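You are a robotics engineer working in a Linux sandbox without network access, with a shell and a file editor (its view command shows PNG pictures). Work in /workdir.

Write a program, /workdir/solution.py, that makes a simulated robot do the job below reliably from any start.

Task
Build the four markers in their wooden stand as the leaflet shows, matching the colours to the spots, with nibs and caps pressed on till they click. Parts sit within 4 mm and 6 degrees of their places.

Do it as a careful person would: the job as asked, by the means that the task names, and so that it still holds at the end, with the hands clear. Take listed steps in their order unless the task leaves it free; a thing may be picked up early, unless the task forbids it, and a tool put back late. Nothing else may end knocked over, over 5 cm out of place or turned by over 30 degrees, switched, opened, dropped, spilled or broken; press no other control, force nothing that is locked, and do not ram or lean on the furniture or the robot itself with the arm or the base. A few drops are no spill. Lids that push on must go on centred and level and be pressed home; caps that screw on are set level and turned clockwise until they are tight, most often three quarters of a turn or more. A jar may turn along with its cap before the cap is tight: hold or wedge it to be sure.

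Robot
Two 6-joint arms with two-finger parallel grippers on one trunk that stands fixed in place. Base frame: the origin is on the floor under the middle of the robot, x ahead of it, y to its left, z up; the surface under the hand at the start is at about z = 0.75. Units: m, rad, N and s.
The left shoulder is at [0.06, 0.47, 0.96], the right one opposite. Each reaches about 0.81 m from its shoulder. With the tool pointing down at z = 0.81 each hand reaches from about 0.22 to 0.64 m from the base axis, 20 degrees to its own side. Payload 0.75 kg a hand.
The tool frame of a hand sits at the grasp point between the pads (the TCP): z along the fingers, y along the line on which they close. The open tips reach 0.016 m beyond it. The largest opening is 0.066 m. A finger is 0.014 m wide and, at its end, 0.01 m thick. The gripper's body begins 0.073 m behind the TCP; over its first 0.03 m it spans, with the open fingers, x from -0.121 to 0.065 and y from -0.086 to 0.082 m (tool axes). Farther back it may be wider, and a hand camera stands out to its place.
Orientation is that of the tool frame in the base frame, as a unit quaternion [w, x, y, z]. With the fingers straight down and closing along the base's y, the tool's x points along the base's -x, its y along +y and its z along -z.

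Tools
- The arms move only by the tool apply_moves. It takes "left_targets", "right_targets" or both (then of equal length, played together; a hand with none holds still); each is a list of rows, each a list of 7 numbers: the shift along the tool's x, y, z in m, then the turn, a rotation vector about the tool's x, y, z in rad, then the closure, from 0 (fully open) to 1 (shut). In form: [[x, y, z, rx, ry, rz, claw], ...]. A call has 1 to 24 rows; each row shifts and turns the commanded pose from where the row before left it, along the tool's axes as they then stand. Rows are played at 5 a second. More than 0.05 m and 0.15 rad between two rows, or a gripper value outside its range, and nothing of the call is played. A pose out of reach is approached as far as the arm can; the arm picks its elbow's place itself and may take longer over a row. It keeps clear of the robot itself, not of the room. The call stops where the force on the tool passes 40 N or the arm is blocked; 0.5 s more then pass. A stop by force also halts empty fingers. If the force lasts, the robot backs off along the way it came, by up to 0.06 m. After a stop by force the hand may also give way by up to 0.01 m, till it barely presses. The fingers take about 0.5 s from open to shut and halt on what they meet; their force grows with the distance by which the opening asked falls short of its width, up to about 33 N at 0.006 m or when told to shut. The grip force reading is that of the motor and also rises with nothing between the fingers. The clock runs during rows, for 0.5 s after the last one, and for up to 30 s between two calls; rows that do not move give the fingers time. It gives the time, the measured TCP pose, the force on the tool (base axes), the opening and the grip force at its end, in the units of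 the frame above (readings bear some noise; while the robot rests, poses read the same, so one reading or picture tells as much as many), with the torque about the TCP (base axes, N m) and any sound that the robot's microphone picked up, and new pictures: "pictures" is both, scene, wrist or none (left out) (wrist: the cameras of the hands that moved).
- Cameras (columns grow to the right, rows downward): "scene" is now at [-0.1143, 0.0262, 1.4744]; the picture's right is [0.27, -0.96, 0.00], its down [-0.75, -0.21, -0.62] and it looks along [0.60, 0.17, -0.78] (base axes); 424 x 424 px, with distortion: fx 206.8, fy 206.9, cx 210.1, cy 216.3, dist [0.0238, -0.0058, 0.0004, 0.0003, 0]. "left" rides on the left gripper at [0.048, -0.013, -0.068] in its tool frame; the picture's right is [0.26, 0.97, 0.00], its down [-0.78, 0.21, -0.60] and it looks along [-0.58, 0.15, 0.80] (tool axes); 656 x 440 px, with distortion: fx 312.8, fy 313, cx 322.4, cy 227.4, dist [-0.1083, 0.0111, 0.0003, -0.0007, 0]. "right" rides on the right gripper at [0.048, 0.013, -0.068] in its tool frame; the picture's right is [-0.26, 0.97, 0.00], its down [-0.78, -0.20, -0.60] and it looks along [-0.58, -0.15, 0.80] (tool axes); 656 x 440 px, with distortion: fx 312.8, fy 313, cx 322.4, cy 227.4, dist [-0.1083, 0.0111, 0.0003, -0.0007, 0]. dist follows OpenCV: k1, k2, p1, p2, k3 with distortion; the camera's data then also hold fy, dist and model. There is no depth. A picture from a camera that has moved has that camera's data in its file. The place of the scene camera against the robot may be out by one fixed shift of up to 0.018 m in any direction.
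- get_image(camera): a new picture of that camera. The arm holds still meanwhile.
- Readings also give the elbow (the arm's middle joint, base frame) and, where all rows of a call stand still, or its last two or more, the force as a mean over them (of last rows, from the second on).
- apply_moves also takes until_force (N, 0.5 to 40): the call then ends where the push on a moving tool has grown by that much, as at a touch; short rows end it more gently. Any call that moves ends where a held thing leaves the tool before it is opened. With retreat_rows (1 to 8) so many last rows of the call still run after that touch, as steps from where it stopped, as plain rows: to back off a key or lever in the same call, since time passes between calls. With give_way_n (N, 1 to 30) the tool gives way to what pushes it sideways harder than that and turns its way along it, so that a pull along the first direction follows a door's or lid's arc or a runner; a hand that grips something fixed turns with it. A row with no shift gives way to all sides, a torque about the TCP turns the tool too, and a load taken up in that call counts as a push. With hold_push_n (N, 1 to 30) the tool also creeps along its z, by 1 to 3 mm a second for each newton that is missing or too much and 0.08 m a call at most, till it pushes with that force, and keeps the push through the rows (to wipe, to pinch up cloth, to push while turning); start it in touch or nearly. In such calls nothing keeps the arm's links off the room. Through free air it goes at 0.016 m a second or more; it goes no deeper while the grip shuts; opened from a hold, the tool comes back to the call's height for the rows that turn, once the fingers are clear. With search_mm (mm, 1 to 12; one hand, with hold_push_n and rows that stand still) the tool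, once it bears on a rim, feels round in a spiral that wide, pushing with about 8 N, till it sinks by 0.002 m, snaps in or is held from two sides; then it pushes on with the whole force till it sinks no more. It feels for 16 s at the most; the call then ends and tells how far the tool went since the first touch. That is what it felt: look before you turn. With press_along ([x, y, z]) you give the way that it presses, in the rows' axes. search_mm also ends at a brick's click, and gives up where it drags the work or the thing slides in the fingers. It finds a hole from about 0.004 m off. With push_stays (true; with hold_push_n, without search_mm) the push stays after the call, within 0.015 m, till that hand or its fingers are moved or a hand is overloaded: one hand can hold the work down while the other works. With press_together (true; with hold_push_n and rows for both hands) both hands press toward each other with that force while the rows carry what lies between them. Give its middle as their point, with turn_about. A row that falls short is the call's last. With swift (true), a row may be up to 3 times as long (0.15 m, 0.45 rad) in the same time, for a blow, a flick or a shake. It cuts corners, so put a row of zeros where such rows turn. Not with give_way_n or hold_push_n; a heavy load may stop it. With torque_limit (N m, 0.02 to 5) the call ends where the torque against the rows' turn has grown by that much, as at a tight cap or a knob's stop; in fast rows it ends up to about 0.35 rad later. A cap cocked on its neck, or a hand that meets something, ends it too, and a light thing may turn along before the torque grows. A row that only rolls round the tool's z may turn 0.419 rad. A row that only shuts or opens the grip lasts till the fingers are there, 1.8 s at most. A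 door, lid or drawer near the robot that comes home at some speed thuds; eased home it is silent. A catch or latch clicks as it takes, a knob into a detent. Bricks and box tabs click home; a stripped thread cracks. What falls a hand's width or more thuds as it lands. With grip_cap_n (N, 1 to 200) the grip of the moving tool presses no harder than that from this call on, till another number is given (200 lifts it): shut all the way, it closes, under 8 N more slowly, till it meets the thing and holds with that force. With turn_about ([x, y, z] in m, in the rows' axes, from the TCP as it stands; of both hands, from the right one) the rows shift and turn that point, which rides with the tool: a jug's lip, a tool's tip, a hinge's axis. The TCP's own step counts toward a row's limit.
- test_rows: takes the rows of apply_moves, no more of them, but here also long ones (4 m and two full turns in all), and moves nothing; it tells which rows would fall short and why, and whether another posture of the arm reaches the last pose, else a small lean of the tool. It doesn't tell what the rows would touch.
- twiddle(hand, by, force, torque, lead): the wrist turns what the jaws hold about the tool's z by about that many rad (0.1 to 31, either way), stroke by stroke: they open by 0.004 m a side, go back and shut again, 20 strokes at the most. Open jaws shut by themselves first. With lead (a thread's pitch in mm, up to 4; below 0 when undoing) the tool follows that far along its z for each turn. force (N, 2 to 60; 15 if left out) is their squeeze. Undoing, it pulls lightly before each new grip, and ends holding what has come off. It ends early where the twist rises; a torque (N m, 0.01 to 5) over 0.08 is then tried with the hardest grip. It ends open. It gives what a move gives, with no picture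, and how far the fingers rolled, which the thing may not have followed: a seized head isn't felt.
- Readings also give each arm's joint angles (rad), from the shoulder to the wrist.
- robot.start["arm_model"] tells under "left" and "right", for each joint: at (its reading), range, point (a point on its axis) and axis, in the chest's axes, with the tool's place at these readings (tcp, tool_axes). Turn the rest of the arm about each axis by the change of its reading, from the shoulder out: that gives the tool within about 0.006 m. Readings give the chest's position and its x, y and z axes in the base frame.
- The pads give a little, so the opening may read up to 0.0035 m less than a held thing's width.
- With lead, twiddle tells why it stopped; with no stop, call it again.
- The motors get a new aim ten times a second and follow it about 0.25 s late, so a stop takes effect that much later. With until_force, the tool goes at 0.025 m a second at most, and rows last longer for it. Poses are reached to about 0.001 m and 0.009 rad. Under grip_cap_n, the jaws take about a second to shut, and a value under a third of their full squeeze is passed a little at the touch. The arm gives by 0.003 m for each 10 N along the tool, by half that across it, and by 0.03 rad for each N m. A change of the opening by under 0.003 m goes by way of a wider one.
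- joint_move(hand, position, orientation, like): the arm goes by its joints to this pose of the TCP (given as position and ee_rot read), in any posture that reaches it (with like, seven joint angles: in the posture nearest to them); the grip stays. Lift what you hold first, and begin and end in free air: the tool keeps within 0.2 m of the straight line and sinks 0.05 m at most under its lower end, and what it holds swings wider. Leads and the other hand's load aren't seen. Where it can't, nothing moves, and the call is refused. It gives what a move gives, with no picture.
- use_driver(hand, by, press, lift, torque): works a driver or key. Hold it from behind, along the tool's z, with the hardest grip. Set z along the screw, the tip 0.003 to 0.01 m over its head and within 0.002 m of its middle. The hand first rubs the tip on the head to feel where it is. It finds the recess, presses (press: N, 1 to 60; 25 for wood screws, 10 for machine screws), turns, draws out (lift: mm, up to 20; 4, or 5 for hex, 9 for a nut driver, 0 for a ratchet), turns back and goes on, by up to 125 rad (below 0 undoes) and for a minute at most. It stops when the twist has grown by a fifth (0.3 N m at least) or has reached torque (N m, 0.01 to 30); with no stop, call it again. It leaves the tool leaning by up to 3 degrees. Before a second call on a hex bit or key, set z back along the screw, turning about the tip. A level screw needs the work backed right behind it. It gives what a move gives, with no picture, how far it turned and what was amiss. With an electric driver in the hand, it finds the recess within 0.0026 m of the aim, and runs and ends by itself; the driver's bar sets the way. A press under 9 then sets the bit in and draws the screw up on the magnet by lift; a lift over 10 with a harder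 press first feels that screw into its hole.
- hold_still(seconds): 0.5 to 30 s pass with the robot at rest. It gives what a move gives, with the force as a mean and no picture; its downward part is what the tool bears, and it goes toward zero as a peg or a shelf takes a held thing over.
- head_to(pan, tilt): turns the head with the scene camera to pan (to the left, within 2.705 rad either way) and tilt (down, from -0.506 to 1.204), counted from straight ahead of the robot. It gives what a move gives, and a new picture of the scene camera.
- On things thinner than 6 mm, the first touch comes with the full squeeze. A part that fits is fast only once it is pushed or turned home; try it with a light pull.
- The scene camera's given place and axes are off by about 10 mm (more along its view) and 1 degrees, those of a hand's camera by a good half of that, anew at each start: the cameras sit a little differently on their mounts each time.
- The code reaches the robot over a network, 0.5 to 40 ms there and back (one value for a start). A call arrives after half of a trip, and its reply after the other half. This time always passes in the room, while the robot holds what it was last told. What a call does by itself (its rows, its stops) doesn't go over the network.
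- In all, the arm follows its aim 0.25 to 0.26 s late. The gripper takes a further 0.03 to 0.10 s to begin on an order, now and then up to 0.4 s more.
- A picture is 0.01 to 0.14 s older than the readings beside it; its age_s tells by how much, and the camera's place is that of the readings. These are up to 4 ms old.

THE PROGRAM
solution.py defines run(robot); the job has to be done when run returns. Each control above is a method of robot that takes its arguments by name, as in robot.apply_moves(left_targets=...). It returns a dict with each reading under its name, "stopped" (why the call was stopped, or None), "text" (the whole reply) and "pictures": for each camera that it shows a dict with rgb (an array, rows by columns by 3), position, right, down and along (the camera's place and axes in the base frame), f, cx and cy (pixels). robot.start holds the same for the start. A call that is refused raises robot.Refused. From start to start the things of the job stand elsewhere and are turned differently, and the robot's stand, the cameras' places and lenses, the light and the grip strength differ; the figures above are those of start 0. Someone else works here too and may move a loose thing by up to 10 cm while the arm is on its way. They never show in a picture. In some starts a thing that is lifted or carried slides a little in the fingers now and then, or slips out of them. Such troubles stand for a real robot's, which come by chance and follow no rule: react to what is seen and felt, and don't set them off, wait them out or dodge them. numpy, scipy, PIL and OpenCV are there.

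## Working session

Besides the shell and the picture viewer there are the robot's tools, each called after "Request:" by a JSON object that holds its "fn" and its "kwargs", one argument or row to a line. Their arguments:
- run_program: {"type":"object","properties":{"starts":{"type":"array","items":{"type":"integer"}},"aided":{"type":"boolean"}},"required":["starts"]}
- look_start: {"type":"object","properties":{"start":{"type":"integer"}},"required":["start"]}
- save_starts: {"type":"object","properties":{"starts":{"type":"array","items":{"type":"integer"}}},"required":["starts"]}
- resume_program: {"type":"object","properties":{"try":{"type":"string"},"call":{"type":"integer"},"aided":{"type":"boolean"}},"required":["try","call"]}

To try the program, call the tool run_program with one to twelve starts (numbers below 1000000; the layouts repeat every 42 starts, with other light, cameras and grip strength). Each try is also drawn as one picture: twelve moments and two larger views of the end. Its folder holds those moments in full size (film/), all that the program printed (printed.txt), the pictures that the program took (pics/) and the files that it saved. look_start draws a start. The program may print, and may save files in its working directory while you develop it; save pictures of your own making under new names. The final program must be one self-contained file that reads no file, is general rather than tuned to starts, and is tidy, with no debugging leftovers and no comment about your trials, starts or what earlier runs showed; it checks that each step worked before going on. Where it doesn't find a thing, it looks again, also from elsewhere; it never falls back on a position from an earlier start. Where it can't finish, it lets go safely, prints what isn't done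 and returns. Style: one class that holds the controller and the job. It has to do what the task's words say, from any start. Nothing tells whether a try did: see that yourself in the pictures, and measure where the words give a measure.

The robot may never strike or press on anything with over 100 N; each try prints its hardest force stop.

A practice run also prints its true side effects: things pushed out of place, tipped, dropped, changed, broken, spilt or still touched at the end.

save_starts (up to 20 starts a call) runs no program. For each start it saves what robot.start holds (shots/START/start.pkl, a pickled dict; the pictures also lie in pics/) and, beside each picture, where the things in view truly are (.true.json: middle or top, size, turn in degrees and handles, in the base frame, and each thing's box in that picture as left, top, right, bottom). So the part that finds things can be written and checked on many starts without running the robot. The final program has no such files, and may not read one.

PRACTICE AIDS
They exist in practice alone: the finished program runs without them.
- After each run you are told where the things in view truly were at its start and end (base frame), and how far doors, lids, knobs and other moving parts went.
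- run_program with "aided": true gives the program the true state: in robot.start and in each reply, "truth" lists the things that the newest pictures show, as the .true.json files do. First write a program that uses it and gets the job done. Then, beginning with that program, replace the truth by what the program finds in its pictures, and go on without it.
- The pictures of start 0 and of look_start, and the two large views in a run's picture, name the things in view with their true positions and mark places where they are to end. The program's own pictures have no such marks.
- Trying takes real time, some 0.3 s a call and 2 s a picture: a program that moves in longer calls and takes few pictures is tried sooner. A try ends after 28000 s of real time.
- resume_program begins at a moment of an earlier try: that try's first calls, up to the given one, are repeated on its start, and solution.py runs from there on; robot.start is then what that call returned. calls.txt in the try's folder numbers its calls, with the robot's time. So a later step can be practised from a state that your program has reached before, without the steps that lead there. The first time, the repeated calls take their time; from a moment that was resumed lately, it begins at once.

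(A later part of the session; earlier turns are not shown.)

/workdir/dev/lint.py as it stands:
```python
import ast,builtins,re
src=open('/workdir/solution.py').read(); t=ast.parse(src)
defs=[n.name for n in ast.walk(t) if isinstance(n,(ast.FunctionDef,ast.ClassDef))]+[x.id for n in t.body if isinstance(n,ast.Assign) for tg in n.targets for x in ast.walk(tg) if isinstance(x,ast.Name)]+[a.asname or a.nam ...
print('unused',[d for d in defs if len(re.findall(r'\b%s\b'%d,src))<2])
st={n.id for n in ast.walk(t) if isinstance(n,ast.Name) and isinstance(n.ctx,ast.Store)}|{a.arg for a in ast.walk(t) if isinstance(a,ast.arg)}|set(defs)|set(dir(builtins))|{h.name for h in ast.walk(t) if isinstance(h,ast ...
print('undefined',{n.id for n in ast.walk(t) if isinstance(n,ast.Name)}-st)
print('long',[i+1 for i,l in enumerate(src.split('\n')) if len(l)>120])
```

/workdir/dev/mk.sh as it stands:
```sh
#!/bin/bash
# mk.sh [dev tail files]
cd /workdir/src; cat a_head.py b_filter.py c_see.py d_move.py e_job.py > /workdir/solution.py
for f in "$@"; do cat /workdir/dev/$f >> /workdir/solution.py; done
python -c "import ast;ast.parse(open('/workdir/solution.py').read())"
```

```bash
cd /workdir/runs; sed -n 1,62p 057_start5162/dev.txt | grep -v steer | cut -c1-170; grep MOVE 057_start5037/dev.txt | cut -c1-80
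```

```text
 #7 look r jump[14.0 1.8 -5.7] RY S? n12 miss []  
 #10 look r jump[-1.0 -0.2 -0.9] RY S? n12 miss []  
 #15 look r jump[0.2 -1.1 0.9] RY S? n12 miss []  
 #20 look l jump[-10.0 -8.0 15.3] R? SY n0 miss []  stan e[1.9 3.6 -0.0] z0 t0
 #24 look l jump[1.4 -2.1 -2.0] R? SY n0 miss []  stan e[2.2 -14.9 0.0] z0 t0
 #28 look l jump[-1.3 -1.3 -0.3] R? SY n0 miss []  stan e[1.8 -15.8 0.0] z0 t0
 #31 look l jump[-0.4 0.7 -0.9] R? SY n0 miss []  stan e[2.1 -15.2 0.0] z0 t0
 #34 look l jump[11.4 6.2 -1.7] RY SY n11 miss []  stan e[12.3 -5.3 -0.1] z0 t0
 #40 look r jump[-0.3 0.7 0.3] RY SY n9 miss []  stan e[12.8 -4.6 -0.1] z0 t0
MOVE #40 orbarr left tilt 80 h 61 drop 0 hole None merit 0.71 t=55
 #47 look l jump[-0.6 -0.9 -2.2] R? SY n4 miss [] orbarr e[12.7 -3.3 0.9] z-19 t90 sh0.82 stan e[13.1 -4.8 -0.1] z0 t0
 #49 look l jump[0.0 -0.1 -0.2] R? S? n4 miss [] orbarr e[12.9 -3.4 0.8] z-19 t90 sh0.75 stan e[13.2 -4.8 -0.1] z0 t0
 #54 look l jump[0.0 0.4 0.1] R? SY n4 miss [] orbarr e[12.9 -2.9 0.4] z31 t90 sh0.72 stan e[13.1 -4.6 -0.1] z0 t0
 #65 look l jump[-0.7 -1.9 1.0] RY S? n8 miss ['nib'] orbarr e[13.8 -4.8 0.4] z24 t0 sh0.74 stan e[13.2 -4.7 -0.1] z0 t0
 #66 look r jump[-1.4 -1.0 -0.6] RY SY n9 miss [] orbarr e[13.1 -4.1 -0.1] z24 t0 sh0.86 stan e[12.6 -5.2 -0.2] z0 t0
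 #68 look l jump[0.3 -0.2 0.6] RY SY n7 miss [] orbarr e[12.7 -4.7 0.8] z12 t0 sh0.74 stan e[15.7 1.0 -0.1] z0 t0
 #69 look r jump[0.2 0.3 0.3] RY S? n9 miss [] orbarr e[12.9 -4.8 -0.1] z13 t0 sh0.85 stan e[16.1 1.2 -0.1] z0 t0
 #71 look r jump[-0.1 -0.1 0.1] RY S? n9 miss [] orbarr e[12.6 -4.4 -0.3] z4 t0 sh0.81 stan e[16.1 1.2 -0.1] z0 t0
  LOWER #71 est miss [-0.1 0.3]
 #77 look r jump[0.2 0.3 0.2] RY S? n9 miss [] orbarr e[13.0 -4.3 -0.0] z0 t0 sh0.84 stan e[16.2 1.5 -0.1] z0 t0
MOVE #77 orbarr right tilt 50 h 72 drop 0 hole 0 merit 1.51 t=124
 #88 look r jump[-0.8 -0.1 -0.4] R? S? n3 miss [] orbarr e[12.2 -4.9 0.1] z0 t0 sh0.82 stan e[16.1 1.2 -0.2] z0 t0
 #90 look r jump[0.3 -0.3 -0.7] R? S? n3 miss [] orbarr e[12.1 -5.0 0.2] z0 t0 sh0.78 stan e[16.2 1.2 -0.2] z0 t0
 #95 look r jump[-0.1 0.1 0.7] R? S? n3 miss [] orbarr e[11.7 -4.9 -0.1] z47 t0 sh0.76 stan e[16.2 1.3 -0.2] z0 t0
 #103 look r jump[-0.4 0.4 0.1] R? S? n3 miss [] orbarr e[12.6 -6.5 1.5] z54 t1 sh0.76 stan e[16.2 1.4 -0.2] z0 t0
 #104 look l jump[0.2 -0.0 -0.5] RY SY n8 miss [] orbarr e[12.2 -6.2 0.6] z53 t1 sh0.82 stan e[11.9 -5.2 -0.2] z0 t0
Setback: the orange barrel or its seat has shifted
REGROUP #104
MOVE #107 orbarr right tilt 50 h 73 drop 0 hole 0 merit 1.59 t=183
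 #114 look r jump[0.2 0.4 0.5] R? SY n3 miss [] orbarr e[11.8 -5.7 0.1] z55 t1 sh0.76 stan e[11.9 -5.4 -0.2] z0 t0
 #115 look l jump[0.2 0.4 -0.4] RY SY n9 miss [] orbarr e[11.7 -5.8 1.0] z54 t1 sh0.83 stan e[11.8 -5.5 -0.3] z0 t0
Setback: the stand is not where it was
REGROUP #115
SEARCH #118 stan
 #123 look l jump[0.6 0.5 -0.0] R? SY n4 miss [] stan e[11.9 -6.4 -0.3] z0 t0 sh0.88 stan e[11.9 -6.4 -0.3] z0 t0
 #127 look l jump[-1.1 -0.7 0.5] RY SY n7 miss [] stan e[11.7 -6.1 -0.3] z0 t0 sh0.89 stan e[11.7 -6.1 -0.3] z0 t0
FOUND #127 stan e[11.7 -6.1 -0.3] z0 t0 None None
MOVE #127 orbarr right tilt 50 h 72 drop 0 hole 0 merit 1.69 t=211
 #135 look r jump[-0.5 0.7 -0.4] R? SY n4 miss [] orbarr e[11.4 -5.5 1.0] z57 t0 sh0.75 stan e[11.6 -6.1 -0.3] z0 t0
 #136 look l jump[0.4 -0.1 -0.5] RY SY n5 miss [] orbarr e[11.3 -5.4 0.8] z57 t0 sh0.81 stan e[11.3 -6.1 -0.3] z0 t0
 #138 look r jump[0.4 -0.3 -0.1] R? SY n3 miss [] orbarr e[11.1 -5.7 -0.1] z47 t0 sh0.79 stan e[11.4 -6.1 -0.3] z0 t0
 #139 look l jump[-0.2 -0.2 -0.6] RY SY n5 miss [] orbarr e[11.0 -5.7 0.9] z46 t0 sh0.82 stan e[11.2 -6.1 -0.3] z0 t0
 #141 look l jump[0.4 0.5 -0.3] RY SY n5 miss [] orbarr e[10.7 -5.9 0.3] z39 t0 sh0.77 stan e[11.0 -6.1 -0.3] z0 t0
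  LOWER #141 est miss [-0.1 -0.6]
 #149 look l jump[-0.0 -0.1 0.2] RY SY n5 miss [] orbarr e[11.0 -5.4 -0.2] z8 t0 sh0.8 stan e[10.9 -4.9 -0.3] z0 t0
MOVE #149 pubarr left tilt 80 h 72 drop 16 hole 1 merit 0.37 t=240
 #156 look l jump[-1.2 -1.0 -1.2] R? S? n3 miss [] pubarr e[11.7 -4.6 -0.0] z-19 t90 sh0.81 stan e[10.8 -4.8 -0.3] z0 t0
 #158 look l jump[-0.3 0.0 -0.4] R? S? n2 miss [] pubarr e[11.8 -4.5 -0.2] z-19 t90 sh0.76 stan e[10.9 -4.9 -0.3] z0 t0
 #163 look l jump[-0.5 -0.1 -0.3] R? S? n3 miss [] pubarr e[11.8 -4.7 0.7] z29 t90 sh0.75 stan e[10.9 -4.9 -0.3] z0 t0
 #173 look l jump[0.0 0.0 -0.0] R? S? n1 miss [] pubarr e[11.3 -4.9 0.5] z115 t1 sh0.7 stan e[10.9 -4.9 -0.3] z0 t0
 #174 look r jump[-0.1 0.5 0.8] RY SY n6 miss [] pubarr e[10.9 -5.6 0.3] z115 t1 sh0.81 stan e[11.0 -5.2 -0.3] z0 t0
 #176 look l jump[0.1 0.3 -0.7] R? S? n6 miss [] pubarr e[11.0 -4.8 0.7] z47 t0 sh0.66 stan e[10.9 -5.1 -0.3] z0 t0
 #177 look r jump[-0.1 0.0 -0.3] RY SY n4 miss [] pubarr e[11.1 -4.9 0.7] z47 t0 sh0.83 stan e[10.9 -5.1 -0.2] z0 t0
 #179 look r jump[-0.4 -0.1 -0.5] RY SY n4 miss [] pubarr e[10.8 -5.6 -0.1] z40 t0 sh0.82 stan e[10.9 -5.1 -0.2] z0 t0
  LOWER #179 est miss [0.6 -0.4]
 #186 look r jump[0.1 0.1 -0.0] RY SY n5 miss [] pubarr e[10.7 -5.2 0.1] z8 t0 sh0.8 stan e[11.0 -5.3 -0.2] z0 t0
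MOVE #39 blbarr left tilt 70 h 74 drop 16 hole 3 merit 0.62 t=55
MOVE #79 grbarr left tilt 70 h 63 drop 16 hole 2 merit 0.75 t=116
MOVE #119 pubarr left tilt 60 h 52 drop 0 hole 1 merit 0.96 t=177
MOVE #156 orbarr left tilt 70 h 51 drop 0 hole 0 merit 0.91 t=234
MOVE #197 grcart left tilt 55 h 87 drop 18 hole 2 merit 0.89 t=292
MOVE #238 orcart right tilt 25 h 73 drop 0 hole None merit 0.58 t=370
MOVE #271 orcart left tilt 55 h 87 drop 18 hole 0 merit 0.93 t=425
MOVE #310 pucart right tilt 25 h 73 drop 0 hole None merit 0.59 t=500
MOVE #342 pucart left tilt 55 h 87 drop 18 hole 1 merit 0.92 t=554
MOVE #381 blcart right tilt 60 h 74 drop 28 hole 3 merit 0.59 t=608
MOVE #419 nib left tilt 55 h 26 drop 0 hole 0 merit 0.97 t=663
MOVE #452 nib right tilt 60 h 23 drop 0 hole 3 merit 0.64 t=720
MOVE #496 nib right tilt 25 h 26 drop 0 hole None merit 0.63 t=799
MOVE #527 nib left tilt 45 h 26 drop 0 hole 2 merit 0.96 t=852
MOVE #561 nib right tilt 25 h 26 drop 0 hole None merit 0.63 t=900
MOVE #595 nib left tilt 55 h 26 drop 0 hole 1 merit 0.96 t=950
MOVE #630 orcap right tilt 35 h 28 drop 0 hole None merit 1.64 t=1001
MOVE #666 orcap left tilt 25 h 28 drop 0 hole 0 merit 1.86 t=1059
MOVE #703 pucap right tilt 25 h 28 drop 0 hole None merit 1.60 t=1118
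MOVE #734 pucap left tilt 25 h 28 drop 0 hole 1 merit 1.82 t=1169
MOVE #770 blcap left tilt 45 h 28 drop 0 hole 3 merit 1.59 t=1220
MOVE #805 grcap left tilt 45 h 28 drop 0 hole 2 merit 1.27 t=1270
```

```bash
cd /workdir/runs; for r in 056_start5028 056_start5062; do n=$(grep -n "did not go in" $r/dev.txt | head -1 | cut -d: -f1); sed -n "$((n-22)),$((n+14))p" $r/dev.txt | cut -c1-150; echo; done
```

```text
 #437 look l jump[0.2 -0.4 0.4] RY SY n11 miss [] nib e[5.4 -3.6 -0.2] z100 t0 sh0.71 stan e[5.3 -4.1 -0.1] z0 t0
  LOWER #437 est miss [-0.1 -0.7]
   #438 None ['heard: snap']
 #438 steer miss[0.1 0.6 1.5] rot[0.0 -0.4 0.2] F[1.0, 2.4, 6.6] [0.1 0.8 0.5]
 #443 look l jump[0.3 0.2 -0.2] RY SY n13 miss [] nib e[5.8 -3.8 -0.0] z88 t0 sh0.76 stan e[5.4 -4.3 -0.1] z0 t0
MOVE #443 nib right tilt 25 h 26 drop 0 hole 1 merit 1.67 t=655
 #452 look r jump[-0.3 -0.4 -0.5] RY S? n5 miss [] nib e[2.6 -3.1 0.6] z20 t0 sh0.56 stan e[5.3 -4.4 -0.1] z0 t0
 #454 look r jump[-0.1 0.5 -0.1] RY S? n4 miss [] nib e[2.6 -3.1 0.6] z20 t0 sh0.59 stan e[5.3 -4.4 -0.1] z0 t0
 #459 look r jump[0.3 -0.3 -0.1] RY S? n5 miss [] nib e[3.1 -2.6 0.1] z48 t0 sh0.57 stan e[5.3 -4.4 -0.1] z0 t0
 #467 look r jump[0.7 -0.1 0.0] R? SY n5 miss ['grbarr'] nib e[4.6 -3.7 -0.1] z171 t4 sh0.64 stan e[5.2 -4.4 -0.1] z0 t0
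 #468 look l jump[-0.8 -0.6 -0.7] RY SY n12 miss [] nib e[5.1 -3.0 0.4] z171 t4 sh0.71 stan e[5.3 -4.3 -0.1] z0 t0
 #470 look r jump[-0.8 0.4 -0.0] R? SY n7 miss [] nib e[4.8 -4.0 0.9] z120 t1 sh0.65 stan e[5.3 -4.4 -0.1] z0 t0
 #471 look l jump[0.3 -0.5 0.5] RY SY n13 miss [] nib e[4.9 -3.9 0.4] z120 t1 sh0.73 stan e[5.3 -4.3 -0.1] z0 t0
 #473 look l jump[-0.1 0.0 0.1] RY SY n11 miss [] nib e[4.4 -3.7 0.6] z100 t0 sh0.67 stan e[5.3 -4.4 -0.1] z0 t0
  LOWER #473 est miss [0.5 1.0]
 #474 steer miss[1.7 3.1 8.9] rot[-0.0 -1.2 -0.3] F[3.3, 3.5, 12.0] [2.0 3.5 7.8]
 #475 steer miss[-0.2 3.8 10.4] rot[-0.3 -1.1 -0.4] F[8.5, 14.0, 0.6] [-1.2 2.1 9.3]
 #476 steer miss[0.2 2.5 8.8] rot[-0.1 -1.0 -0.3] F[-8.5, -14.0, 6.2] [2.9 2.8 7.8]
 #477 steer miss[3.2 1.3 9.5] rot[-0.0 -1.0 -0.2] F[4.8, 5.5, 11.9] [2.3 3.8 8.5]
 #478 steer miss[0.7 2.3 9.6] rot[0.1 -1.0 -0.3] F[8.1, 14.5, 0.0] [2.3 0.5 8.5]
 #479 steer miss[1.4 1.7 10.0] rot[0.1 -1.0 -0.3] F[9.2, 13.5, 0.5] [-0.7 2.0 9.0]
 #480 steer miss[1.6 2.5 10.1] rot[-0.0 -1.1 -0.4] F[-10.3, -13.8, 6.5] [3.2 5.0 9.1]
Setback: the nib did not go in
REGROUP #480
MOVE #483 nib right tilt 29 h 25 drop 0 hole 1 merit 1.80 t=716
 #490 look r jump[0.6 -0.2 -0.1] R? SY n6 miss ['grbarr'] nib e[4.9 -3.9 -0.3] z163 t0 sh0.65 stan e[5.3 -4.4 -0.1] z0 t0
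 #491 look l jump[-0.0 -1.0 0.5] RY SY n13 miss [] nib e[4.9 -3.8 -0.3] z163 t0 sh0.71 stan e[5.3 -4.3 -0.1] z0 t0
 #493 look r jump[-0.4 0.0 0.1] R? SY n8 miss [] nib e[4.6 -3.9 0.6] z121 t0 sh0.62 stan e[5.3 -4.4 -0.1] z0 t0
 #494 look l jump[-0.1 0.0 -0.3] RY SY n13 miss [] nib e[4.6 -3.9 0.6] z121 t0 sh0.74 stan e[5.3 -4.4 -0.1] z0 t0
 #496 look l jump[-0.1 -0.1 -0.1] RY SY n11 miss [] nib e[5.8 -4.9 -0.3] z99 t0 sh0.74 stan e[5.3 -4.4 -0.1] z0 t0
  LOWER #496 est miss [0.9 -1.1]
 #497 steer miss[-0.8 1.2 1.8] rot[-0.2 -0.2 0.0] F[2.0, 4.0, 5.9] [-0.8 1.3 0.8]
 #498 steer miss[-0.3 1.5 3.8] rot[-0.2 -0.4 -0.2] F[0.3, 0.7, 6.6] [-0.2 1.6 -0.2]
   #499 None ['heard: snap']
 #499 steer miss[1.3 0.9 6.0] rot[-0.0 -0.5 -0.3] F[0.2, 1.4, 10.1] [1.5 1.0 -1.0]
 #504 look l jump[-0.1 -0.0 0.3] RY SY n12 miss [] nib e[4.4 -3.1 0.4] z88 t0 sh0.76 stan e[5.6 -3.8 -0.1] z0 t0
MOVE #504 nib right tilt 25 h 26 drop 0 hole 0 merit 1.68 t=742

 #455 steer miss[-0.3 -0.7 1.9] rot[-0.0 -0.1 0.3] F[-8.7, -13.1, 5.3] [-0.3 -0.6 0.9]
 #456 steer miss[-0.1 -0.2 4.4] rot[-0.1 -0.3 0.2] F[-8.4, -12.5, 6.3] [-0.2 -0.0 0.5]
   #457 None ['heard: snap']
 #457 steer miss[-0.0 0.2 6.6] rot[-0.1 -0.4 0.4] F[-11.7, -18.9, 7.7] [-0.1 0.5 -0.4]
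 #462 look l jump[-0.1 0.0 -0.1] RY SY n10 miss [] nib e[0.8 0.2 0.2] z88 t0 sh0.72 stan e[0.1 -0.3 -0.3] z0 t0
MOVE #462 nib left tilt 35 h 26 drop 0 hole 1 merit 0.73 t=668
 #470 look l jump[0.6 0.5 -0.8] RY S? n2 miss [] nib e[-1.7 0.2 0.6] z20 t0 sh0.76 stan e[0.1 -0.2 -0.3] z0 t0
 #472 look l jump[0.2 0.3 -0.7] RY S? n3 miss [] nib e[-1.7 0.2 0.6] z20 t0 sh0.72 stan e[0.1 -0.2 -0.3] z0 t0
 #477 look l jump[-0.1 -0.2 0.7] RY S? n2 miss [] nib e[-1.6 1.2 1.0] z54 t1 sh0.62 stan e[0.1 -0.3 -0.3] z0 t0
 #484 look l jump[0.2 0.0 -0.4] RY S? n5 miss [] nib e[0.8 1.2 0.4] z168 t0 sh0.65 stan e[-0.1 -0.1 -0.3] z0 t0
 #485 look r jump[-0.1 0.3 0.5] RY SY n9 miss [] nib e[0.5 -0.0 -0.1] z168 t0 sh0.58 stan e[-0.5 0.1 -0.3] z0 t0
 #487 look l jump[0.5 -0.1 1.2] RY SY n7 miss [] nib e[0.5 0.4 0.7] z121 t1 sh0.61 stan e[-0.6 0.1 -0.3] z0 t0
 #488 look r jump[0.0 0.0 -0.3] RY SY n9 miss [] nib e[0.4 0.1 0.4] z120 t1 sh0.66 stan e[-0.5 0.0 -0.3] z0 t0
 #490 look r jump[0.0 0.1 -0.2] RY SY n8 miss [] nib e[-0.0 -0.7 0.8] z100 t0 sh0.62 stan e[-0.5 0.0 -0.3] z0 t0
  LOWER #490 est miss [-0.7 -0.7]
 #491 steer miss[2.4 -2.2 8.3] rot[-0.6 -0.9 0.3] F[4.7, -1.4, 10.9] [2.5 -2.6 7.3]
 #492 steer miss[3.5 -1.6 9.9] rot[-0.8 -0.3 0.4] F[17.5, -8.0, -0.5] [2.1 -0.0 8.9]
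 #493 steer miss[2.9 -0.3 8.4] rot[-0.6 -0.6 -0.3] F[-13.6, 7.4, 6.7] [2.2 -3.0 7.4]
 #494 steer miss[0.6 -3.0 8.6] rot[-0.5 -0.5 0.4] F[-5.9, 2.4, 9.2] [3.2 -2.7 7.6]
 #495 steer miss[2.9 -1.0 9.8] rot[-1.1 -0.2 0.6] F[17.2, -7.0, 1.1] [1.0 -1.9 8.8]
 #496 steer miss[1.6 -2.6 8.7] rot[-0.6 -0.7 0.3] F[-14.8, 5.2, 6.4] [2.4 -0.6 7.7]
 #497 steer miss[1.8 0.0 8.7] rot[-0.5 -0.6 0.1] F[-14.9, 7.7, 8.0] [3.6 -2.1 7.7]
Setback: the nib did not go in
REGROUP #497
MOVE #499 nib left tilt 35 h 25 drop 0 hole 1 merit 1.70 t=723
 #506 look l jump[0.5 -0.2 0.4] RY S? n5 miss [] nib e[0.6 0.6 -0.2] z169 t1 sh0.65 stan e[-0.6 0.0 -0.3] z0 t0
 #507 look r jump[-0.3 0.7 0.9] RY SY n9 miss [] nib e[0.5 0.2 0.3] z169 t1 sh0.62 stan e[-0.6 0.0 -0.3] z0 t0
 #509 look l jump[-0.1 0.0 0.1] RY SY n7 miss [] nib e[0.3 0.0 0.0] z120 t1 sh0.61 stan e[-0.6 0.0 -0.3] z0 t0
 #510 look r jump[0.8 -0.4 -0.2] RY SY n9 miss [] nib e[0.3 -0.1 -0.1] z120 t1 sh0.68 stan e[-0.6 0.0 -0.3] z0 t0
 #512 look r jump[-0.1 -0.1 -0.5] RY SY n8 miss [] nib e[-0.0 0.3 0.9] z99 t1 sh0.58 stan e[-0.6 -0.0 -0.3] z0 t0
  LOWER #512 est miss [0.3 -0.8]
 #513 steer miss[-1.3 -0.4 2.9] rot[-0.1 -0.2 0.1] F[5.4, -1.5, 5.3] [-1.3 -0.5 1.9]
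   #514 None ['heard: snap']
 #514 steer miss[-0.5 0.1 5.1] rot[-0.2 -0.4 0.1] F[-1.9, 1.2, 7.1] [-0.5 -0.1 1.1]
 #519 look r jump[-0.1 0.0 0.0] RY SY n8 miss [] nib e[-0.2 -0.2 -0.2] z88 t0 sh0.7 stan e[-0.5 -0.3 -0.3] z0 t0
MOVE #519 blcap left tilt 25 h 28 drop 0 hole 3 merit 1.86 t=747
 #527 look l jump[0.6 0.9 -0.8] RY S? n2 miss [] blcap ? sh0.85 stan e[-0.5 -0.3 -0.3] z0 t0
```

```bash
wc -l /tmp/dryB_*.txt; grep -hv '\[\]$' /tmp/dryB_*.txt | cut -c1-200; grep -h ':' /tmp/dryB_*.txt | cut -c1-200; cd /workdir/dev; ./mk.sh; python lint.py; cp ../solution.py solution_058.py; md5sum ../solution.py
```

```text
  21 /tmp/dryB_0.txt
  18 /tmp/dryB_1.txt
  39 total
20 moves 16 l70 l60 l60 l60 r25 r35 r35 r45 r35 r45 r35 r35 r35 r35 r45 r35 42s ['sing 0.00 dq4 -0.1 empty z0.94-0.85:pick/travel']
35 moves 17 l60 l60 l70> l20 l60 l25 l25 l25 l35 l25 l25 l25 l35 l25 l25 l25 l25 150s ['NOVIEW blbarr']
20 moves 16 l70 l60 l60 l60 r25 r35 r35 r45 r35 r45 r35 r35 r35 r35 r45 r35 42s ['sing 0.00 dq4 -0.1 empty z0.94-0.85:pick/travel']
unused ['run', '__init__', 'ORANGE', 'PURPLE', 'GREEN', 'BLUE']
undefined set()
long []
c85dd984cfa3726eb9eb9bb3f8669cc3  ../solution.py
```

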